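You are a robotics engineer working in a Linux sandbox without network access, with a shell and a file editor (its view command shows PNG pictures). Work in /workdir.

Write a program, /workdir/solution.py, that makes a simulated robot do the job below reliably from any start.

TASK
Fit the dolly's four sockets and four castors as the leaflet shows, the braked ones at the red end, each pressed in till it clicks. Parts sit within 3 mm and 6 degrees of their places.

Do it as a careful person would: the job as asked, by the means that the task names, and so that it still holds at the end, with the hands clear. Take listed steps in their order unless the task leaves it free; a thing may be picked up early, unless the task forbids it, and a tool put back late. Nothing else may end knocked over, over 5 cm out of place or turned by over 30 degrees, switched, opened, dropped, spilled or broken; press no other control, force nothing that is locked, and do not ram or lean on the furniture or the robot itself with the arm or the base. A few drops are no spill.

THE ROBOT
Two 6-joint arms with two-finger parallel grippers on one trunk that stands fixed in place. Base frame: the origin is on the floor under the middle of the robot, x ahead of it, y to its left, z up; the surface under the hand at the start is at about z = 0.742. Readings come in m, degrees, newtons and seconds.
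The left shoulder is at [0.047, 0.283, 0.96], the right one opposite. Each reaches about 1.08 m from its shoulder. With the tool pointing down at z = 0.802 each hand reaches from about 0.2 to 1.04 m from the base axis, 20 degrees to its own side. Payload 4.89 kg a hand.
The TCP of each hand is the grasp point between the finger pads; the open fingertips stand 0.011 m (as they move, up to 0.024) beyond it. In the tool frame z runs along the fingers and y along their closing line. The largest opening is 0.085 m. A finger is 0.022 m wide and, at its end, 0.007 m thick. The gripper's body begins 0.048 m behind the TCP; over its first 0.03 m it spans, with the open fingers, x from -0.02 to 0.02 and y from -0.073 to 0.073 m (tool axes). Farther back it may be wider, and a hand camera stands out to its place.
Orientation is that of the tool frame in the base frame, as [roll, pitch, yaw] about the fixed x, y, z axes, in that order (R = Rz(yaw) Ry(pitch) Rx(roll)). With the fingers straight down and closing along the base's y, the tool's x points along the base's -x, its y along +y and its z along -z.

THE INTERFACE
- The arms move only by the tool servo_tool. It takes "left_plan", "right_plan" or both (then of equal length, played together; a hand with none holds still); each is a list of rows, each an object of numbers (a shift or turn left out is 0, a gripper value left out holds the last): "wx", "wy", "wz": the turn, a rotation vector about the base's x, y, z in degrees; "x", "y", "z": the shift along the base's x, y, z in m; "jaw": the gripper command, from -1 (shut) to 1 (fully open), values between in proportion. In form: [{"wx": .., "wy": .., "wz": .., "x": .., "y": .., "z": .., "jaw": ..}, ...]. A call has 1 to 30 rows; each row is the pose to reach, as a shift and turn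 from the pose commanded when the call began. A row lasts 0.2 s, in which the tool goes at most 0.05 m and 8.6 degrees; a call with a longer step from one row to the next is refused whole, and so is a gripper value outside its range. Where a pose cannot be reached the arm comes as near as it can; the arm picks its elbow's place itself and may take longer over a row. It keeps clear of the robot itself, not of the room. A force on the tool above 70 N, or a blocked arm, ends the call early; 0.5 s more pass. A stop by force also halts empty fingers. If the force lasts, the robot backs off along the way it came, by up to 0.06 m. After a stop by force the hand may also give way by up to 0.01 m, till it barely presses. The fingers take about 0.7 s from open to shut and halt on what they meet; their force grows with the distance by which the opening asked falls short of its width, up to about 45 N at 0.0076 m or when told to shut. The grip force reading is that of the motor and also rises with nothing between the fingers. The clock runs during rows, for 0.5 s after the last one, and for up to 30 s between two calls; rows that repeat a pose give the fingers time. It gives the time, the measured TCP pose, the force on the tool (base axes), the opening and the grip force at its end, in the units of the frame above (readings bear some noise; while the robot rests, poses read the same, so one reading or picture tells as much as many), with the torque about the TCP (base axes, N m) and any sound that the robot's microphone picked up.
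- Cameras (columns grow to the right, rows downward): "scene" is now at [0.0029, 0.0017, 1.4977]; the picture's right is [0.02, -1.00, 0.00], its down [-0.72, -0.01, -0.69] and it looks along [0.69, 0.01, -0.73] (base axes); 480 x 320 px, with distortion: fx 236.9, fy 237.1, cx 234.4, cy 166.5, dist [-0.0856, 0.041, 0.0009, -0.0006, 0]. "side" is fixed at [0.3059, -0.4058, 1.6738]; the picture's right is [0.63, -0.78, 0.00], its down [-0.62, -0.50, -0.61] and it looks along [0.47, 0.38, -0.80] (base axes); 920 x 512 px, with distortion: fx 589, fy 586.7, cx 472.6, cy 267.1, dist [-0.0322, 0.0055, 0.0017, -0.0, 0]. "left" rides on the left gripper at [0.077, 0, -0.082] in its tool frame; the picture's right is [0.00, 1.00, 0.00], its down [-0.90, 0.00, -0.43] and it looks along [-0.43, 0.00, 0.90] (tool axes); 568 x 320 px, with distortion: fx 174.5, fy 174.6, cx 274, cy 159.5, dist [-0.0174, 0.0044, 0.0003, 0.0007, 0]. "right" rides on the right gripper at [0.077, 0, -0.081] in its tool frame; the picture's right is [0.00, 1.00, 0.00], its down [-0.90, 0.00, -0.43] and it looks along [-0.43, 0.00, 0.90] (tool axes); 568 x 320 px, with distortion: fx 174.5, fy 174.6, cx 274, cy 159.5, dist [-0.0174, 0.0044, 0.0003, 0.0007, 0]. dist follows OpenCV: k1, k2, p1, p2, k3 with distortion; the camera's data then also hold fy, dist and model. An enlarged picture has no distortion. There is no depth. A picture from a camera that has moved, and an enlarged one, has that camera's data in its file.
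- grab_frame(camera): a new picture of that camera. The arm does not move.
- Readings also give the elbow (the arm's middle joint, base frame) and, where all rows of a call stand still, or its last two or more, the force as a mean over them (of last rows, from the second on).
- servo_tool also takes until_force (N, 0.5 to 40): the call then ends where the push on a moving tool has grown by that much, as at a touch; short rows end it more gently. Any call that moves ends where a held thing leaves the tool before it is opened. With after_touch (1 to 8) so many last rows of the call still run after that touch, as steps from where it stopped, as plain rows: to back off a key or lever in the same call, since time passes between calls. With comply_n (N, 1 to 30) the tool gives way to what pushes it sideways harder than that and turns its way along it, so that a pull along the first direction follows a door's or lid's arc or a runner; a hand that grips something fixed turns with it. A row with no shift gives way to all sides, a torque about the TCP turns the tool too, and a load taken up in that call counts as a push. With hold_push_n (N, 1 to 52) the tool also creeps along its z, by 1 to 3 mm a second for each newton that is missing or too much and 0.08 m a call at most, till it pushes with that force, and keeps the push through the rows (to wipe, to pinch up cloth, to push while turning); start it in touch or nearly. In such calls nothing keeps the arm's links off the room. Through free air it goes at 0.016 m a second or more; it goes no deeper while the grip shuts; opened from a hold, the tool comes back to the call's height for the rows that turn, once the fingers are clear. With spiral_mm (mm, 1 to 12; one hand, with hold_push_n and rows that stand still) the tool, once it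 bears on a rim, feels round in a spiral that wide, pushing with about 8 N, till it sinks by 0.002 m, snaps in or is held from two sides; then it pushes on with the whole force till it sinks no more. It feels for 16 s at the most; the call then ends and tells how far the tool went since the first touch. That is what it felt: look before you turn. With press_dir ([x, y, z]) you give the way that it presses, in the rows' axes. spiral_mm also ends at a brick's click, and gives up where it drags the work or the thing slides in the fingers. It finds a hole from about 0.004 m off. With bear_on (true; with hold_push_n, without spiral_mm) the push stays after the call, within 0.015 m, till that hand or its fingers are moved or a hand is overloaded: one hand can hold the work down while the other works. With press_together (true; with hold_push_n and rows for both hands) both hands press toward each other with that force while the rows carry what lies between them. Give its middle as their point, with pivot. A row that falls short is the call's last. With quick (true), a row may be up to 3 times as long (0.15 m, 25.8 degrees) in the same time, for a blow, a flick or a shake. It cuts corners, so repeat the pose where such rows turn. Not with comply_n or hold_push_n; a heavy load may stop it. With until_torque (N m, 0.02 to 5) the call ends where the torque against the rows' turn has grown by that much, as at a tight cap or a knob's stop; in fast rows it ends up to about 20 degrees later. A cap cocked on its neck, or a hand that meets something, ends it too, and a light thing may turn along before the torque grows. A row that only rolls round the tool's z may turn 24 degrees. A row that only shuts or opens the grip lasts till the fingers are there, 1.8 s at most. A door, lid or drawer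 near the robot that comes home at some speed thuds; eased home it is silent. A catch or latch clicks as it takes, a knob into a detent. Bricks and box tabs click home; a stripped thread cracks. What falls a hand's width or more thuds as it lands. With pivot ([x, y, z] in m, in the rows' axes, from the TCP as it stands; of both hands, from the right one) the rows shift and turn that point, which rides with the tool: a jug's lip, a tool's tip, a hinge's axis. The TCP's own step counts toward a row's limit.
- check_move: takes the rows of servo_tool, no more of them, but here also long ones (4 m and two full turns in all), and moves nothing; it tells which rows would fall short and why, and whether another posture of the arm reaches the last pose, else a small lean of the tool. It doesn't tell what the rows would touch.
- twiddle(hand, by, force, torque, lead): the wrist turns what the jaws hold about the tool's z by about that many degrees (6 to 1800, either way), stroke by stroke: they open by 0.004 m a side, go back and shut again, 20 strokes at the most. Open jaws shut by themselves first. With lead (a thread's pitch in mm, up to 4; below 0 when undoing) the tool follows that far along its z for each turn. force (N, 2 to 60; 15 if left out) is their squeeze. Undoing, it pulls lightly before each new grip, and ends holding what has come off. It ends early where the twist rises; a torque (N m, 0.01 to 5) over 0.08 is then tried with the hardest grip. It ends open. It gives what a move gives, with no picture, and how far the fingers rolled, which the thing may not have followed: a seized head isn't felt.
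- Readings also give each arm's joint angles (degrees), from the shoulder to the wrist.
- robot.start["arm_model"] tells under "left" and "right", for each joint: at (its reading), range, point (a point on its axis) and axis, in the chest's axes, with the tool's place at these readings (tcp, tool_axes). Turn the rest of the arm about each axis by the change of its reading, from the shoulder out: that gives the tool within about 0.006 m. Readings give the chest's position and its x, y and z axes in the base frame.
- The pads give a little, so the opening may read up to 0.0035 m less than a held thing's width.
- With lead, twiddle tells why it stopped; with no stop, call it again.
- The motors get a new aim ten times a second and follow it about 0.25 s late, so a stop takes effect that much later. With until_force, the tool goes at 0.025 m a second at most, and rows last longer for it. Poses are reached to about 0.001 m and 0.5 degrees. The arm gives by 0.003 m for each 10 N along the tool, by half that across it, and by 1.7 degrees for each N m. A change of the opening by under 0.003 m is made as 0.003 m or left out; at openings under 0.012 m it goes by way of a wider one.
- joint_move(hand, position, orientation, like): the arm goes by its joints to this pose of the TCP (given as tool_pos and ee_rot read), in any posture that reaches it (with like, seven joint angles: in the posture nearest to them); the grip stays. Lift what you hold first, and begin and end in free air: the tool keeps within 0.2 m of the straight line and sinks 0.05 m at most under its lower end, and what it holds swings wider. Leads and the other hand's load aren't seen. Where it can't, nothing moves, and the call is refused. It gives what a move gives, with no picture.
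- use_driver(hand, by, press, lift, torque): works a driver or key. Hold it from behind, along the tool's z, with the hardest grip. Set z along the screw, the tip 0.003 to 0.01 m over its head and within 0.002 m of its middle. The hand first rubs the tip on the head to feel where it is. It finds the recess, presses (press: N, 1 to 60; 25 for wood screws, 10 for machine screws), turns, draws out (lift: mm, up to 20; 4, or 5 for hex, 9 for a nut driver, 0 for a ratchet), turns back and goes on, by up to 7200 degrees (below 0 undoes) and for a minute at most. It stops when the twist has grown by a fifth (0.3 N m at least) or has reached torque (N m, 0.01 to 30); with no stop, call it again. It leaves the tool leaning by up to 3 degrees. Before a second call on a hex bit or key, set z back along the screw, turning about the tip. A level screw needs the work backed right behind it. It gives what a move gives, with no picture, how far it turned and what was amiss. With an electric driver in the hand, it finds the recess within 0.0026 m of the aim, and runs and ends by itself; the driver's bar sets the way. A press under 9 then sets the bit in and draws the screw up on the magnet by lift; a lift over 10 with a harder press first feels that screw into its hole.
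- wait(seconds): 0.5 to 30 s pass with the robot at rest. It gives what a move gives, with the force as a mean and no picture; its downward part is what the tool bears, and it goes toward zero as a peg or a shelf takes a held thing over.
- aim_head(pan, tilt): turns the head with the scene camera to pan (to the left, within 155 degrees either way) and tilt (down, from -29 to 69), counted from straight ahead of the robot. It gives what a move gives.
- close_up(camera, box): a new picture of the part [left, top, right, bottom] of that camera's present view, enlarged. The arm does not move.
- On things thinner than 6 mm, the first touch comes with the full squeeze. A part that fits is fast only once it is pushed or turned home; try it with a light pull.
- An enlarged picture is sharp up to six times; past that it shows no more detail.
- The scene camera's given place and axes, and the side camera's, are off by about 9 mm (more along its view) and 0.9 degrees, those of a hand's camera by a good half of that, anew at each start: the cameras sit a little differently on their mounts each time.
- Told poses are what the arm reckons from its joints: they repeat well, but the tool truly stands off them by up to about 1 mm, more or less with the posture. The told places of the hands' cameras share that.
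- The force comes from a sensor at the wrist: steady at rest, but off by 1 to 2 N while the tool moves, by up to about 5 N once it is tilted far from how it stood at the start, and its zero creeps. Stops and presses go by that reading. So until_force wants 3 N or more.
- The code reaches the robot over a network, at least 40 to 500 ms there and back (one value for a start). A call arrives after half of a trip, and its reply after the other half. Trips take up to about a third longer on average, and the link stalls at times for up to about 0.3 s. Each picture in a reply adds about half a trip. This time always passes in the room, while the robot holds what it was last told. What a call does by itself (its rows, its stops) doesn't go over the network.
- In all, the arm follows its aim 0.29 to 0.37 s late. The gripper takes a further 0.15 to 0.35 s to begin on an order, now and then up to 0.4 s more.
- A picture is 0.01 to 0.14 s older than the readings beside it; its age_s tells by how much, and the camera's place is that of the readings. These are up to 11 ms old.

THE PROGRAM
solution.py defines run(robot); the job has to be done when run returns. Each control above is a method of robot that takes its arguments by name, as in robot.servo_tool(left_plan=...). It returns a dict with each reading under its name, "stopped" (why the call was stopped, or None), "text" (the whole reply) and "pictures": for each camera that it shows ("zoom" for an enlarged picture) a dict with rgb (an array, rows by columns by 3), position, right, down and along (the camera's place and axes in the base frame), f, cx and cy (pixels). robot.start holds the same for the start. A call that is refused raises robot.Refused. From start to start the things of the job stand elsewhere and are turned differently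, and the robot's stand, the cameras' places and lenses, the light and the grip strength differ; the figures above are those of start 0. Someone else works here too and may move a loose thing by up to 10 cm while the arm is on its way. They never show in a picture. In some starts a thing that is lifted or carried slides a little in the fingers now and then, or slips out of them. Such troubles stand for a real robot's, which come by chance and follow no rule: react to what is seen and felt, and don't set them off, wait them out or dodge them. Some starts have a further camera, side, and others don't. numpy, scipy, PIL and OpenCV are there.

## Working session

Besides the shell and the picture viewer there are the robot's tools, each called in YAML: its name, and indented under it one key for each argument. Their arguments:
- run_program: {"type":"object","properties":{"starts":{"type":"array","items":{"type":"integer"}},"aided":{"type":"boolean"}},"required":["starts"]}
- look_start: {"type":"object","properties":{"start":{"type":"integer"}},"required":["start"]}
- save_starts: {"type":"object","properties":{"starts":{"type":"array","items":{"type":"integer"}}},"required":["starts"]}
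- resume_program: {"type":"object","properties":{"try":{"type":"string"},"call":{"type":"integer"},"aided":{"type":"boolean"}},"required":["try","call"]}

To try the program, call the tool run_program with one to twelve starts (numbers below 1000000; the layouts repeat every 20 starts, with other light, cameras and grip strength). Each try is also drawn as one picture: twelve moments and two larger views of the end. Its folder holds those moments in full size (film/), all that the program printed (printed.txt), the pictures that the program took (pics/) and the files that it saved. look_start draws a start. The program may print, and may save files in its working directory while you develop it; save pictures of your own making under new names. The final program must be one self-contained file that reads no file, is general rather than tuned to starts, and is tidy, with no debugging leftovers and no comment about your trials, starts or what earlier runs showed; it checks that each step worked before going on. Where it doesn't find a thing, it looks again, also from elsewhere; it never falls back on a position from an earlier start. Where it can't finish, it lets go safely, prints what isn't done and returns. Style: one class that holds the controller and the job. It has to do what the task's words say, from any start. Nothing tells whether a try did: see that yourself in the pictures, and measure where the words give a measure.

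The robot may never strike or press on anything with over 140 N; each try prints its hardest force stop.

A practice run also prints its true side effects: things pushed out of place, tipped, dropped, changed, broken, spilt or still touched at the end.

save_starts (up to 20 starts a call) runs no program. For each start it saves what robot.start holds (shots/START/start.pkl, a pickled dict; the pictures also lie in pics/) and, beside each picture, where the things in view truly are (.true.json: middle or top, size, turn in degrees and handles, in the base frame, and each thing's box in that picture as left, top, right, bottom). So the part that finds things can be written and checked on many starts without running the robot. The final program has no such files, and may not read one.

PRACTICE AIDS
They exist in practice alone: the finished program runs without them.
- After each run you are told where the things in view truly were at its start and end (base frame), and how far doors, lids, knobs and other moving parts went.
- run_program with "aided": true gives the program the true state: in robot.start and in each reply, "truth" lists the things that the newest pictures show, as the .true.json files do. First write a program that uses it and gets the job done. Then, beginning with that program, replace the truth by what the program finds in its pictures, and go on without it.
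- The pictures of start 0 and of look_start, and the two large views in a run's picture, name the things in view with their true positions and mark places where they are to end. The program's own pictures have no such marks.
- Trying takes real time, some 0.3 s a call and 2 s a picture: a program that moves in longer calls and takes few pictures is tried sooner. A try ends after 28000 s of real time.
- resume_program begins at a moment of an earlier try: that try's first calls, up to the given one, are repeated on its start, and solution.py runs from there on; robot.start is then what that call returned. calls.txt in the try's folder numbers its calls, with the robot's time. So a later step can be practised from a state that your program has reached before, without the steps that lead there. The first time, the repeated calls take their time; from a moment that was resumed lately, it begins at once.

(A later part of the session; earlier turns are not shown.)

run_program:
  starts: [0,201,104,110,116,119]
  aided: true

```text
start 0: the program ran to its end; ended at 693 s after 278 calls; force stops 0; side effects: none; picture: runs/019_start0/film.png
truly, at the start (base frame, m): dolly board middle [0.782, 0.033, 0.763], turned -96.0 degrees; castor socket middle [0.757, 0.428, 0.758], turned -34.0 degrees; castor socket middle [0.818, 0.44, 0.758], turned 110.0 degrees; castor socket middle [0.756, 0.25, 0.758], turned 127.0 degrees; castor socket middle [0.888, 0.279, 0.758], turned -102.0 degrees; braked castor middle [0.741, -0.232, 0.789], turned -88.0 degrees; braked castor middle [0.903, -0.429, 0.756], turned 72.0 degrees; plain castor middle [0.844, -0.221, 0.789], turned -88.0 degrees; plain castor middle [0.583, -0.219, 0.757], turned 15.0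 degrees; socket holder middle [0.725, 0.329, 0.756], turned -86.0 degrees; castor holder middle [0.794, -0.254, 0.754], turned -88.0 degrees
truly, at the end (base frame, m): dolly board middle [0.783, 0.033, 0.763], turned -96.0 degrees; castor socket middle [0.855, -0.1, 0.776], turned 68.0 degrees; castor socket middle [0.88, 0.148, 0.776], turned 58.0 degrees; castor socket middle [0.685, -0.083, 0.776], turned -83.0 degrees; castor socket middle [0.711, 0.166, 0.776], turned 134.0 degrees; braked castor middle [0.709, 0.146, 0.815], turned -96.0 degrees; braked castor middle [0.878, 0.128, 0.815], turned -95.0 degrees; plain castor middle [0.684, -0.096, 0.815], turned -96.0 degrees; plain castor middle [0.853, -0.113, 0.815], turned -96.0 degrees

start 201: the program ran to its end; ended at 834 s after 354 calls; force stops 0; side effects: none; picture: runs/019_start201/film.png
truly, at the start (base frame, m): dolly board middle [0.714, 0.087, 0.763], turned 169.0 degrees; castor socket middle [0.672, 0.496, 0.758], turned -103.0 degrees; castor socket middle [0.86, 0.459, 0.758], turned 5.0 degrees; castor socket middle [0.659, 0.434, 0.758], turned 144.0 degrees; castor socket middle [0.794, 0.314, 0.773], turned -150.0 degrees; braked castor middle [0.69, -0.155, 0.789], turned -107.0 degrees; braked castor middle [0.953, -0.288, 0.756], turned 77.0 degrees; plain castor middle [0.792, -0.177, 0.789], turned -107.0 degrees; plain castor middle [0.572, -0.35, 0.757], turned -162.0 degrees; socket holder middle [0.793, 0.377, 0.756], turned -85.0 degrees; castor holder middle [0.733, -0.193, 0.754], turned -107.0 degrees
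truly, at the end (base frame, m): dolly board middle [0.714, 0.087, 0.763], turned 169.0 degrees; castor socket middle [0.606, 0.194, 0.776], turned 61.0 degrees; castor socket middle [0.821, -0.019, 0.776], turned 36.0 degrees; castor socket middle [0.852, 0.148, 0.776], turned 125.0 degrees; castor socket middle [0.575, 0.027, 0.776], turned 137.0 degrees; braked castor middle [0.832, 0.152, 0.815], turned 169.0 degrees; braked castor middle [0.801, -0.016, 0.815], turned 170.0 degrees; plain castor middle [0.593, 0.196, 0.815], turned 169.0 degrees; plain castor middle [0.562, 0.029, 0.815], turned 169.0 degrees
Setback: a socket part is no longer where it was.
Setback: the part does not show in the fingers as it should.

start 104: the program ran to its end; ended at 846 s after 360 calls; force stops 0; side effects: none; picture: runs/019_start104/film.png
truly, at the start (base frame, m): dolly board middle [0.837, -0.012, 0.763], turned -177.0 degrees; castor socket middle [0.691, 0.313, 0.758], turned -156.0 degrees; castor socket middle [0.923, 0.257, 0.773], turned -104.0 degrees; castor socket middle [0.682, 0.196, 0.758], turned 168.0 degrees; castor socket middle [0.874, 0.186, 0.773], turned -73.0 degrees; braked castor middle [0.724, -0.225, 0.756], turned 172.0 degrees; braked castor middle [0.758, -0.455, 0.756], turned -80.0 degrees; plain castor middle [0.902, -0.162, 0.758], turned -66.0 degrees; plain castor middle [0.586, -0.255, 0.757], turned 121.0 degrees; socket holder middle [0.882, 0.232, 0.756], turned -104.0 degrees; castor holder middle [0.862, -0.28, 0.754], turned -81.0 degrees
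truly, at the end (base frame, m): dolly board middle [0.838, -0.012, 0.763], turned -177.0 degrees; castor socket middle [0.718, -0.104, 0.776], turned -133.0 degrees; castor socket middle [0.968, -0.09, 0.776], turned -79.0 degrees; castor socket middle [0.958, 0.08, 0.776], turned 8.0 degrees; castor socket middle [0.709, 0.066, 0.776], turned -147.0 degrees; braked castor middle [0.948, -0.091, 0.815], turned -176.0 degrees; braked castor middle [0.938, 0.079, 0.815], turned -176.0 degrees; plain castor middle [0.705, -0.105, 0.815], turned -176.0 degrees; plain castor middle [0.696, 0.065, 0.815], turned -177.0 degrees
Setback: a plain part is no longer where it was.

start 110: the program ran to its end; ended at 782 s after 294 calls; force stops 0; side effects: none; picture: runs/019_start110/film.png
truly, at the start (base frame, m): dolly board middle [0.665, -0.039, 0.763], turned 20.0 degrees; castor socket middle [0.649, 0.343, 0.758], turned -77.0 degrees; castor socket middle [0.725, 0.332, 0.758], turned -108.0 degrees; castor socket middle [0.593, 0.224, 0.758], turned -172.0 degrees; castor socket middle [0.776, 0.154, 0.754], turned 91.0 degrees; braked castor middle [0.778, -0.289, 0.756], turned -45.0 degrees; braked castor middle [0.761, -0.476, 0.789], turned -110.0 degrees; plain castor middle [0.833, -0.337, 0.777], turned -104.0 degrees; plain castor middle [0.498, -0.317, 0.757], turned 137.0 degrees; socket holder middle [0.67, 0.235, 0.756], turned -90.0 degrees; castor holder middle [0.735, -0.396, 0.754], turned -110.0 degrees
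truly, at the end (base frame, m): dolly board middle [0.666, -0.039, 0.763], turned 20.0 degrees; castor socket middle [0.753, 0.084, 0.776], turned -91.0 degrees; castor socket middle [0.519, -0.003, 0.776], turned 12.0 degrees; castor socket middle [0.578, -0.162, 0.776], turned -54.0 degrees; castor socket middle [0.813, -0.075, 0.776], turned -117.0 degrees; braked castor middle [0.538, 0.004, 0.815], turned 21.0 degrees; braked castor middle [0.597, -0.155, 0.815], turned 21.0 degrees; plain castor middle [0.825, -0.07, 0.815], turned 20.0 degrees; plain castor middle [0.765, 0.089, 0.815], turned 21.0 degrees

start 116: the program ran to its end; ended at 2422 s after 984 calls; force stops 0; side effects: none; picture: runs/019_start116/film.png
truly, at the start (base frame, m): dolly board middle [0.804, -0.056, 0.763], turned 21.0 degrees; castor socket middle [0.694, 0.284, 0.758], turned -111.0 degrees; castor socket middle [0.841, 0.402, 0.758], turned 32.0 degrees; castor socket middle [0.771, 0.12, 0.753], turned 141.0 degrees; castor socket middle [0.869, 0.212, 0.773], turned -26.0 degrees; braked castor middle [0.841, -0.344, 0.789], turned -104.0 degrees; braked castor middle [0.907, -0.513, 0.756], turned 86.0 degrees; plain castor middle [0.944, -0.362, 0.789], turned -104.0 degrees; plain castor middle [0.625, -0.328, 0.757], turned -131.0 degrees; socket holder middle [0.825, 0.264, 0.756], turned -105.0 degrees; castor holder middle [0.886, -0.38, 0.754], turned -104.0 degrees
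truly, at the end (base frame, m): dolly board middle [0.805, -0.055, 0.763], turned 21.0 degrees; castor socket middle [0.657, -0.021, 0.776], turned 96.0 degrees; castor socket middle [0.89, 0.069, 0.776], turned 105.0 degrees; castor socket middle [0.952, -0.089, 0.776], turned -53.0 degrees; castor socket middle [0.719, -0.18, 0.776], turned 126.0 degrees; braked castor middle [0.737, -0.172, 0.815], turned 21.0 degrees; braked castor middle [0.496, 0.12, 0.757], turned -149.0 degrees; plain castor middle [0.944, -0.362, 0.789], turned -104.0 degrees; plain castor middle [0.625, -0.328, 0.757], turned -131.0 degrees
Setback: the part does not go into its hole.
Setback: the part does not go into its hole.
Setback: the part does not go into its hole.
Setback: the part does not go into its hole.
Setback: the part does not go into its hole.
Setback: the part does not go into its hole.
Setback: the part does not go into its hole.
Setback: the part does not go into its hole.
Setback: the part does not go into its hole.
Setback: a braked part is no longer where it was.
Not done: the braked part at hole 2 is not fitted.
Not done: the plain part at hole 3 is not fitted.
Not done: the plain part at hole 4 is not fitted.

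start 119: the program ran to its end; ended at 901 s after 404 calls; force stops 0; side effects: none; picture: runs/019_start119/film.png
truly, at the start (base frame, m): dolly board middle [0.748, 0.093, 0.763], turned -21.0 degrees; castor socket middle [0.722, 0.492, 0.758], turned -48.0 degrees; castor socket middle [0.906, 0.451, 0.773], turned -85.0 degrees; castor socket middle [0.685, 0.314, 0.758], turned -62.0 degrees; castor socket middle [0.847, 0.372, 0.773], turned -174.0 degrees; braked castor middle [0.744, -0.131, 0.767], turned 50.0 degrees; braked castor middle [0.836, -0.375, 0.756], turned -5.0 degrees; plain castor middle [1.018, -0.21, 0.757], turned 134.0 degrees; plain castor middle [0.625, -0.289, 0.757], turned 36.0 degrees; castor holder middle [0.857, -0.205, 0.754], turned -92.0 degrees; socket holder middle [0.896, 0.384, 0.756], turned -74.0 degrees
truly, at the end (base frame, m): dolly board middle [0.747, 0.094, 0.763], turned -21.0 degrees; castor socket middle [0.6, 0.06, 0.776], turned 25.0 degrees; castor socket middle [0.894, 0.129, 0.776], turned 130.0 degrees; castor socket middle [0.833, -0.03, 0.776], turned 80.0 degrees; castor socket middle [0.661, 0.218, 0.776], turned 46.0 degrees; braked castor middle [0.68, 0.211, 0.815], turned -21.0 degrees; braked castor middle [0.619, 0.053, 0.815], turned -20.0 degrees; plain castor middle [0.906, 0.124, 0.815], turned -21.0 degrees; plain castor middle [0.846, -0.034, 0.815], turned -19.0 degrees
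Setback: the fingers did not close on the part as they should.
```

```bash
cd /workdir; grep -n -E "MOVE|Setback|SURVEY" runs/019_start116/notes.txt | cut -c1-150 | head -60
```

```text
1:   0    0 SURVEY
27:  89  278 MOVE socket [0.8692 0.2113 0.7723] left cost 0.0 w 0.028 op 0.05 tilts 0 0 hole 0 True
38: 112  340 MOVE socket [0.6945 0.2836 0.7576] left cost 0.0 w 0.028 op 0.05 tilts 0 0 hole 1 True
49: 132  385 MOVE socket [0.7708 0.12   0.7529] left cost 2.2 w 0.028 op 0.05 tilts 19 60 hole 2 True
60: 154  440 MOVE socket [0.8413 0.4016 0.7572] left cost 11.2 w 0.0178 op 0.04 tilts 45 57 hole None False
66: 174  492 MOVE socket [0.5504 0.1012 0.7532] left cost 1.8 w 0.028 op 0.05 tilts 33 45 hole 3 True
95:Setback: the part does not go into its hole.
97: 233  612 SURVEY
103: 254  677 MOVE socket [0.5065 0.0737 0.7572] right cost 11.2 w 0.0178 op 0.04 tilts 45 57 hole None False
109: 276  750 MOVE socket [0.6121 0.2462 0.7525] left cost 2.2 w 0.028 op 0.05 tilts 19 60 hole 3 True
136:Setback: the part does not go into its hole.
137: 334  875 SURVEY
143: 355  937 MOVE socket [0.5537 0.102  0.753 ] left cost 3.3 w 0.028 op 0.044 tilts 20 60 hole 3 True
170:Setback: the part does not go into its hole.
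171: 412 1054 SURVEY
177: 433 1119 MOVE socket [0.5513 0.1003 0.7533] left cost 1.8 w 0.028 op 0.05 tilts 33 45 hole 3 True
194: 465 1188 MOVE braked [ 0.8411 -0.344   0.7897] right cost 0.5 w 0.028 op 0.05 tilts 2 0 hole 0 True
209: 492 1247 MOVE braked [ 0.9079 -0.5129  0.7561] right cost 16.0 w 0.05 op 0.059 tilts 4 0 hole None False
215: 511 1298 MOVE braked [0.55   0.0959 0.7559] left cost 8.7 w 0.05 op 0.066 tilts 31 60 hole 1 False
244:Setback: the part does not go into its hole.
246: 570 1426 SURVEY
252: 590 1483 MOVE braked [0.5494 0.1028 0.7558] left cost 8.7 w 0.05 op 0.066 tilts 31 60 hole 1 False
281:Setback: the part does not go into its hole.
282: 649 1610 SURVEY
288: 669 1667 MOVE braked [0.5488 0.1011 0.7555] left cost 10.2 w 0.05 op 0.059 tilts 30 60 hole 1 False
317:Setback: the part does not go into its hole.
318: 728 1794 SURVEY
324: 748 1852 MOVE braked [0.5485 0.099  0.7559] left cost 8.7 w 0.05 op 0.066 tilts 31 60 hole 1 False
351:Setback: the part does not go into its hole.
352: 805 1976 SURVEY
358: 825 2034 MOVE braked [0.5552 0.1011 0.7557] left cost 9.1 w 0.05 op 0.066 tilts 30 61 hole 1 False
385:Setback: the part does not go into its hole.
386: 882 2158 SURVEY
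392: 902 2215 MOVE braked [0.5535 0.1077 0.7556] left cost 10.2 w 0.05 op 0.059 tilts 30 60 hole 1 False
421:Setback: the part does not go into its hole.
422: 961 2342 SURVEY
428: 981 2401 MOVE braked [0.5496 0.1027 0.756 ] left cost 7.8 w 0.05 op 0.072 tilts 32 60 hole 1 False
430:Setback: a braked part is no longer where it was.
```

```bash
cd /workdir; for s in 201 104 119; do echo == $s; grep -B6 -A1 "Setback" runs/019_start$s/notes.txt | cut -c1-175; done
```

```text
== 201
  77  204  examine [ 0.792 -0.184  0.81 ] plain [ 0.7912 -0.1779  0.7905] tilt 0 yaw -106.7 | err [-0.8 -0.9  1.5] tilt 0 yaw -107.0
  83  222  examine [ 0.936 -0.296  0.819] braked [ 0.9535 -0.2884  0.7565] tilt 91 yaw 76.7 | err [ 0.5 -0.4  0.5] tilt 90 yaw 77.0
  90  246   settle pegs 0.67 [ 0.3 -0.6 -0. ] 0.0
  90  246  examine [0.796 0.32  0.765] socket [0.7937 0.314  0.7727] tilt 0 yaw 163.4 | err [-0.3 -0.  -0.3] tilt 0 yaw -150.0
  90  246 MOVE socket [0.7937 0.314  0.7727] left cost 0.0 w 0.028 op 0.05 tilts 0 0 hole 0 True
  92  254   confirm 0.07 [0. 0. 0.] socket [0.7937 0.314  0.7727] tilt 0 yaw 163.4 | err [ -1.3 -58.    3.7] tilt 78 yaw -174.0
Setback: a socket part is no longer where it was.
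  92  254 SURVEY
--
 153  387       press  ['heard: snap'] [ 0.8202 -0.0205  0.8162] F [-8  4 32] w 0.0
 154  388     pressed True [ 0.8203 -0.0205  0.8163] F [0 0 1] M [ 0. -0.  0.] w 0.0
 155  390 MOVE socket [0.6721 0.4959 0.7575] left cost 0.0 w 0.028 op 0.05 tilts 0 0 hole 2 True
 157  395   confirm 0.81 [0.  0.3 0. ] socket [0.6721 0.4962 0.7575] tilt 0 yaw -146.7 | err [ 0.1  0.2 -0.5] tilt 0 yaw -103.0
 160  401     took [0.6715 0.4963 0.7869] F [0 0 0] M [ 0.  -0.1  0. ] w 0.0269
 163  405   hold 0.22 moved 1.2 mm 0.9 deg socket [0.6077 0.1937 0.8376] tilt 1 yaw 169.5 | err [ -5.3  -2.3 -47.4] tilt 0 yaw -145.0
Setback: the part does not show in the fingers as it should.
 168  417 SURVEY
== 104
 281  659       follow stopped in row 3 (left hand): the force on the tool changed by as much as w [] [0.7024 0.0657 0.8333] F [1 0 0] w 0.0281
 281  659     press from [0.7024 0.0657 0.8333] F [1 0 0] M [-0.  0. -0.] w 0.0281
 283  662       press  ['heard: snap'] [0.7019 0.0654 0.832 ] F [-7  1 27] w 0.0281
 284  663     pressed True [0.7019 0.0654 0.832 ] F [-1 -2  0] M [-0.  -0.2  0. ] w 0.0281
 286  666 MOVE plain [ 0.9039 -0.161   0.7578] right cost 18.7 w 0.01 op 0.019 tilts 13 0 hole None False
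 289  678   confirm 0.36 [0. 0. 0.] plain [ 0.9039 -0.161   0.7578] tilt 87 yaw -65.9 | err [ 0.9 -1.   0.8] tilt 92 yaw -70.0
Setback: a plain part is no longer where it was.
 289  678 SURVEY
== 119
 115  302       follow stopped in row 8 (left hand): the force on the tool changed by as much as w [] [0.6    0.0589 0.8164] F [0 0 1] w 0.0
 115  302     press from [0.6    0.0589 0.8164] F [0 0 1] M [-0. -0.  0.] w 0.0
 117  305       press  ['heard: snap'] [0.6    0.0587 0.8152] F [-8  4 29] w 0.0
 118  306     pressed True [0.6    0.0588 0.8153] F [0 1 0] M [-0. -0.  0.] w 0.0
 119  308 MOVE socket [0.905  0.4504 0.7719] left cost 0.0 w 0.028 op 0.05 tilts 0 0 hole 1 True
 122  317   confirm 0.8 [0.1 0.8 0.1] socket [0.9051 0.4512 0.772 ] tilt 0 yaw -131.8 | err [-0.9  0.2 -1. ] tilt 0 yaw -85.0
Setback: the fingers did not close on the part as they should.
 127  326 SURVEY
```

```bash
cd /workdir; ls; ls dev; wc -l dev/p*.py; cat build.sh; ls runs | tail -20
```

```text
build.sh
core.py
dev
mont.py
pics
runs
shots
solution.py
start0
summ.py
tmp
base.py
dbg.py
exp1.py
exp2.py
exp3.py
exp4.py
exp5.py
exp6.py
exp7.py
exp8.py
models_fit.py
off.py
p00_head.py
p10_geom.py
p15_models.py
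p20_fit.py
p25_search.py
p30_arm.py
p40_room.py
p50_look.py
p60_plan.py
p70_job.py
shapefit.py
sub.py
zd.py
zz_run.py
   67 dev/p00_head.py
  127 dev/p10_geom.py
   84 dev/p15_models.py
  136 dev/p20_fit.py
  207 dev/p25_search.py
  120 dev/p30_arm.py
  109 dev/p40_room.py
  143 dev/p50_look.py
  133 dev/p60_plan.py
  250 dev/p70_job.py
 1376 total
#!/bin/bash
# build.sh [extra dev files]  -> solution.py
cd /workdir/dev; cat p[0-9][0-9]_*.py > ../core.py; cat ../core.py "$@" > ../solution.py
014_start119
015_start0
016_start0
017_start0
018_start201
018_start205
018_start207
018_start209
018_start211
018_start212
018_start213
018_start215
018_start217
018_start218
019_start0
019_start104
019_start110
019_start116
019_start119
019_start201
```

```bash
cd /workdir; cat dev/p00_head.py dev/p10_geom.py dev/p15_models.py
```

```text
"""Fits the dolly's four sockets and four castors as its leaflet shows."""
import re
from contextlib import suppress

import cv2
import numpy as np
from scipy import ndimage
from scipy.spatial.transform import Rotation


class DollyJob:
    """The controller and the job. Lengths are in metres and angles in degrees unless a name says otherwise."""

    SIDE = {"left": 1, "right": -1}
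    UP = np.array([0.0, 0.0, 1.0])
    DOWN = np.diag([-1.0, 1.0, -1.0])
    OPEN = 0.085
    LIMITS = np.array([[-165, -90, 14, -60, 25, -170], [165, 107, 158, 268, 155, 170]])
    MOUNT_SPREAD = np.array([0.004, 0.004, 0.006, 0.012, 0.012, 0.012])
    ARM_ERROR = 4e-4
    SIZE_ERROR = 0.01
    NEAR = 0.05

    TABLE = 0.742
    AREA = np.array([[0.3, -0.8], [1.3, 0.8]])
    CELL = 0.002
    RADII = np.array([0.0035, 0.008, 0.015, 0.022, 0.042, 0.062])
    PAINTS = ("black", "grey", "steel", "red", "wood", "paper", "green")
    HUES = np.array([[(0, -0.03), (0.03, 0.05)], [(0.17, 0.1), (0.62, -0.5)], [(0.1, 0.32), (0.26, 0.26)], [(1, 0.15), (3, 0.15)]])
    WOOD_OVER_TABLE = np.array([0.62, 0.36, 0.35])

    PARTS = {"socket": 4, "braked": 2, "plain": 2}
    HOLES = np.array([(x, y, 0.042) for x in (-0.125, 0.125) for y in (-0.085, 0.085)])
    HOMES = {"socket": (0, 1, 2, 3), "braked": (0, 1), "plain": (2, 3)}
    SHANK = {"socket": 0.024, "braked": 0.018, "plain": 0.018}
    LET_GO = {"socket": 0.011, "braked": 0.003, "plain": 0.003}
    PROBES = [(0, 0)] + [(0.0014, turn) for turn in range(0, 360, 60)] + [(0.0028, turn) for turn in range(30, 360, 60)]
    GAP = 0.004
    TALLEST = 0.09
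    FLANGE = 0.008
    AXLE = np.array([0.017, 0, 0.0397])
    WHEEL = 0.025
    FITS = ((0.005, 0.011, 0), (0.0025, 0.008, 1), (0.001, 0.0045, 2.5), (0, 0.0025, 5))
    REGRASP = 4
    SETBACKS = 7

    def __init__(self, robot):
        self.robot = robot
        self.reading = robot.start
        self.random = np.random.default_rng(0)
        self.lens = robot.start["pictures"]
        self.seat = {hand: np.linalg.inv(self.tool(hand)) @ self.told_pose(self.lens[hand]) for hand in self.SIDE}
        self.mount = {hand: np.eye(4) for hand in self.SIDE}
        self.calibrated = set()
        self.shapes = {"socket": self.socket_shape(), "braked": self.castor_shape(True), "plain": self.castor_shape(False),
                       "board": self.board_shape(), "rack": self.rack_shape(), "pegs": self.pegs_shape(),
                       "leaflet": self.leaflet_shape(), "red end": self.shape(self.board_shape()["solids"][1:2], 1)}
        self.grasps = {kind: self.grasp_table(kind) for kind in self.PARTS}
        self.things = []
        self.surveys = 0
        self.surveyed = False
        self.worktop = None
        self.board = None
        self.fitted = {}
        self.held = None
        self.clicked = False

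    # ------------------------------------------------------------------ geometry

    @staticmethod
    def turn(vector):
        """Rotation matrices of rotation vectors (radians)."""
        vector = np.asarray(vector, float)
        return Rotation.from_rotvec(vector.reshape(-1, 3)).as_matrix().reshape(vector.shape + (3,))

    @classmethod
    def about(cls, axis, degrees):
        """Rotation matrices about the axis with that number."""
        return cls.turn(np.radians(degrees)[..., None] * np.eye(3)[axis])

    @staticmethod
    def pose(rot=np.eye(3), pos=(0, 0, 0)):
        rot, pos = np.asarray(rot, float), np.asarray(pos, float)
        out = np.zeros(np.broadcast_shapes(rot.shape[:-2], pos.shape[:-1]) + (4, 4))
        out[..., :3, :3], out[..., :3, 3], out[..., 3, 3] = rot, pos, 1
        return out

    @staticmethod
    def carry(pose, points):
        """Points (n, 3) of a frame, seen from outside it; poses may be stacked."""
        return np.asarray(points) @ np.swapaxes(pose[..., :3, :3], -1, -2) + pose[..., None, :3, 3]

    @staticmethod
    def unit(vectors):
        return vectors / np.maximum(np.linalg.norm(vectors, axis=-1, keepdims=True), 1e-12)

    @staticmethod
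    def angle(a, b):
        """Degrees between unit vectors."""
        return np.degrees(np.arccos(np.clip(np.sum(a * b, -1), -1, 1)))

    @classmethod
    def frame(cls, y, z):
        """The rotation with that z axis whose y axis is nearest to the given one."""
        x = cls.unit(np.cross(y, z))
        return np.stack([x, np.cross(z, x), z], -1)

    @classmethod
    def raised(cls, poses, height):
        return cls.pose(pos=np.multiply.outer(height, cls.UP)) @ poses

    @classmethod
    def backed(cls, poses, distance):
        """Tool poses drawn back along the fingers."""
        return poses @ cls.pose(pos=-np.multiply.outer(distance, cls.UP))

    @staticmethod
    def apart(a, b):
        """The distance and the angle between two poses."""
        return np.linalg.norm((a - b)[:3, 3]), np.degrees(Rotation.from_matrix(a[:3, :3] @ b[:3, :3].T).magnitude())

    # ------------------------------------------------------------------ shapes, drawn in millimetres

    @classmethod
    def loft(cls, paint, rings, flat=False):
        """A convex solid through rings of corners. Of a flat one, a mere mark, only the last ring shows."""
        rings = np.asarray(rings, float) / 1000
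        onward = np.roll(rings, -1, 1)
        middle = rings.mean((0, 1))
        caps = np.cross(rings[[0, -1], 1] - rings[[0, -1], 0], rings[[0, -1], 2] - rings[[0, -1], 1])
        sides = np.cross(onward[1:] - rings[:-1], rings[1:] - onward[:-1])
        faces = cls.unit(np.concatenate([caps[:1, None] + 0 * rings[:1], sides, caps[1:, None] + 0 * rings[:1]]))
        anchors = np.concatenate([rings[:1], rings])
        faces *= np.sign(np.sum(faces * (anchors - middle), -1, keepdims=True))
        planes = np.concatenate([faces, -np.sum(faces * anchors, -1, keepdims=True)], -1)
        edges = np.stack([rings, onward, faces[:-1], faces[1:]], 2)
        if not flat:
            sides = faces[1:-1]
            edges = np.concatenate([edges, np.stack([rings[:-1], rings[1:], sides, np.roll(sides, 1, 1)], 2)])
        return {"paint": paint, "flat": flat, "corners": rings.reshape(-1, 3),
                "planes": np.concatenate([planes[[0, -1], 0], planes[1:-1].reshape(-1, 4)]),
                "edges": (edges[-1] if flat else edges).reshape(-1, 4, 3)}

    @classmethod
    def lathe(cls, paint, profile, at=(0, 0, 0), axis=2, sides=24, flat=False):
        """A round solid from (radius, height) pairs."""
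        phi = 2 * np.pi * np.arange(sides) / sides
        rings = [np.stack([r * np.cos(phi), r * np.sin(phi), h + 0 * phi], 1) for r, h in profile]
        return cls.loft(paint, np.roll(rings, axis + 1, -1) + at, flat)

    @classmethod
    def prism(cls, paint, outline, y0, y1):
        """An outline in x and z, drawn out along y."""
        return cls.loft(paint, [[(x, y, z) for x, z in outline] for y in (y0, y1)])

    @classmethod
    def block(cls, paint, xs, ys, zs):
        return cls.prism(paint, [(xs[0], zs[0]), (xs[1], zs[0]), (xs[1], zs[1]), (xs[0], zs[1])], *ys)

    @classmethod
    def shape(cls, solids, spacing):
        """Solids joined into a rigid thing, with points strewn along its edges."""
        a, b, face1, face2 = np.concatenate([s["edges"] for s in solids]).transpose(1, 0, 2)
        length = np.linalg.norm(b - a, axis=1)
        count = np.ceil(length / spacing + 0.0137).astype(int)
        edge = np.repeat(np.arange(len(a)), count)
        share = (np.arange(len(edge)) - np.repeat(np.cumsum(count) - count, count) + 0.5) / count[edge]
        corners = np.concatenate([s["corners"] for s in solids])
        solids = [s for s in solids if not s["flat"]]
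        planes = [s["planes"] for s in solids]
        return {"solids": solids, "corners": corners, "middle": (corners.min(0) + corners.max(0)) / 2,
                "planes": np.concatenate(planes).astype(np.float32), "starts": np.cumsum([0] + [len(p) for p in planes[:-1]]),
                "points": a[edge] + share[:, None] * (b - a)[edge], "along": cls.unit(b - a)[edge],
                "faces": np.stack([face1, face2])[:, edge], "length": (length / count)[edge],
                "crease": cls.angle(face1, face2)[edge] > 25}

    @staticmethod
    def pierce(shape, a, b, margin=0.0):
        """For segments from a to b: the share at which each enters each solid, 2 where it misses."""
        normals, offsets = shape["planes"][:, :3].T, shape["planes"][:, 3] + np.float32(margin)
        first = np.asarray(a, np.float32) @ normals + offsets
        rise = np.asarray(b, np.float32) @ normals + offsets - first
        rise[np.abs(rise) < 1e-9] = 1e-9
        share = -first / rise
        enter = np.maximum.reduceat(np.where(rise < 0, share, 0), shape["starts"], 1).clip(0)
        leave = np.minimum.reduceat(np.where(rise > 0, share, 1), shape["starts"], 1).clip(None, 1)
        return np.where(enter < leave, enter, 2)

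    @staticmethod
    def distance(shape, points):
        """How far points lie outside a shape; near its edges rather too little."""
        levels = np.asarray(points, np.float32) @ shape["planes"][:, :3].T + shape["planes"][:, 3]
        return np.maximum.reduceat(levels, shape["starts"], -1).min(-1)

    @classmethod
    def socket_shape(cls):
        """A socket; z runs along its bore, from under the flange upward."""
        return cls.shape([cls.lathe("black", [(13.3, 0), (14, 0.7), (14, 7.3), (13.3, 8)], sides=32),
                          cls.lathe("black", [(8.1, -24), (8.9, -23.2), (8.9, 0)], sides=32),
                          cls.lathe("black", [(6.6, 1), (6.6, 8.01)], flat=True),
                          cls.lathe("black", [(5.6, -1), (5.6, -24.01)], flat=True)], 0.0015)

    @classmethod
    def castor_shape(cls, braked):
        """A castor; z runs along its stem, from the stem's shoulder to the wheel, which trails along x."""
        axle = (17, 0, 39.7)
        fork = [(-16, 10.1), (18, 10.1), (24.7, 35.2), (24, 44.3), (17, 48.3), (9.1, 44.3)]
        solids = [cls.lathe("red" if braked else "grey", [(23.1, -10), (25.05, -7), (25.05, 7), (23.1, 10)], axle, 1, 32),
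                  cls.lathe("steel", [(4, -17), (5, -16), (5, 0)], sides=16),
                  cls.lathe("steel", [(16, 0), (16, 6.2)]),
                  cls.block("steel", (-16, 18), (-14, 14), (8.4, 10.1)),
                  cls.lathe("black", [(16.5, -10.3), (16.5, 10.3)], axle, 1, 16)]
        for side in (-1, 1):
            solids += [cls.prism("steel", fork, 12.4 * side, 14 * side),
                       cls.lathe("steel", [(4, 0), (4, 15.6 * side)], axle, 1, 12, flat=True)]
        if braked:
            solids += [cls.block("steel", (18, 40.5), (-10, 10), (8.3, 10.2)),
                       cls.block("red", (40.5, 55.4), (-11.6, 11.6), (7.2, 13))]
        return cls.shape(solids, 0.002)

    @classmethod
    def board_shape(cls):
        """The board; x points away from its red end."""
        solids = [cls.block("wood", (-159.5, 170), (-125, 125), (0, 14)), cls.block("red", (-170, -159.5), (-125, 125), (0, 14))]
        for x, y, top in cls.HOLES * 1000:
            solids += [cls.block("wood", (x - 30, x + 30), (y - 30, y + 30), (14, top)),
                       cls.lathe("black", [(9.1, 20), (9.1, top + 0.01)], (x, y, 0), sides=48, flat=True)]
            solids += [cls.lathe("grey", [(3.8, 40), (3.8, top + 1.5)], (x + by, y + by, 0), sides=12, flat=True) for by in (-21, 21)]
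        return cls.shape(solids, 0.006)

    @classmethod
    def rack_shape(cls):
        """The castors' holder."""
        return cls.shape([cls.block("wood", (-85, 85), (-95, 95), (0, 24))]
                         + [cls.lathe("black", [(5.4, 5), (5.4, 24.01)], (x, y, 0), flat=True)
                            for x in (-45, 45) for y in (-52, 52)], 0.006)

    @classmethod
    def pegs_shape(cls):
        """The sockets' holder."""
        return cls.shape([cls.block("wood", (-65, 65), (-65, 65), (0, 15))]
                         + [cls.lathe("wood", [(4.3, 15), (4.3, 28)], (x, y, 0), sides=12)
                            for x in (-34, 34) for y in (-34, 34)], 0.005)

    @classmethod
    def leaflet_shape(cls):
        """The leaflet, which stands like a tent."""
        return cls.shape([cls.prism("paper", [(-96.5, 0), (96.5, 0), (0, 265)], -210, 210)], 0.01)

    @staticmethod
    def fingertips(width):
        """How far the fingertips stand beyond the TCP at an opening."""
        return np.sqrt(0.0567 ** 2 - (width / 2 - 0.0055) ** 2) - 0.032

    @classmethod
    def hand_shape(cls, width):
        """The fingers and the palm in the tool frame."""
        gap, tip = 500 * width, 1000 * cls.fingertips(width)
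        solids = [cls.block("black", (-20, 20), (-42, 42), (-120, -48))]
        for side in (-1, 1):
            back = [(gap + 6, tip - 5), (gap + 11, tip - 7), (gap + 17, tip - 38), (gap + 3, tip - 38)]
            knuckle = [(gap + 1, tip - 38), (gap + 20, tip - 36), (gap + 36, tip - 46), (76, -80), (10, -80)]
            solids += [cls.block("black", (-11, 11), (side * gap, side * (gap + 6.7)), (tip - 37.5, tip))]
            solids += [cls.loft("black", [[(x, side * y, z) for y, z in outline] for x in (-half, half)])
                       for outline, half in ((back, 8), (knuckle, 15))]
        return cls.shape(solids, 0.002)

    @classmethod
    def hand_balls(cls, width):
        """Balls that fill the hand, as centres in the tool frame and radii."""
        gap, tip = 500 * width, 1000 * cls.fingertips(width)
        finger = [(x, gap + 3.5, tip - back, 3.5) for x in (-7.7, 0, 7.7) for back in (3.2, 9, 16, 25)]
        finger += [(0, gap + 9, tip - 18, 8), (0, gap + 9, tip - 29, 8), (0, gap + 15, tip - 47, 15),
                   (0, gap / 2 + 35, tip / 2 - 55, 15), (0, 40, -66, 15), (0, 14, -64, 15)]
        body = [(0, 0, -92, 42), (0, 0, -135, 42), (0, 0, -180, 42), (50, 0, -105, 22), (80, 0, -92, 22), (-42, 0, -135, 22)]
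        balls = np.array(finger + [(x, -y, z, r) for x, y, z, r in finger] + body) / 1000
        return balls[:, :3], balls[:, 3]
```

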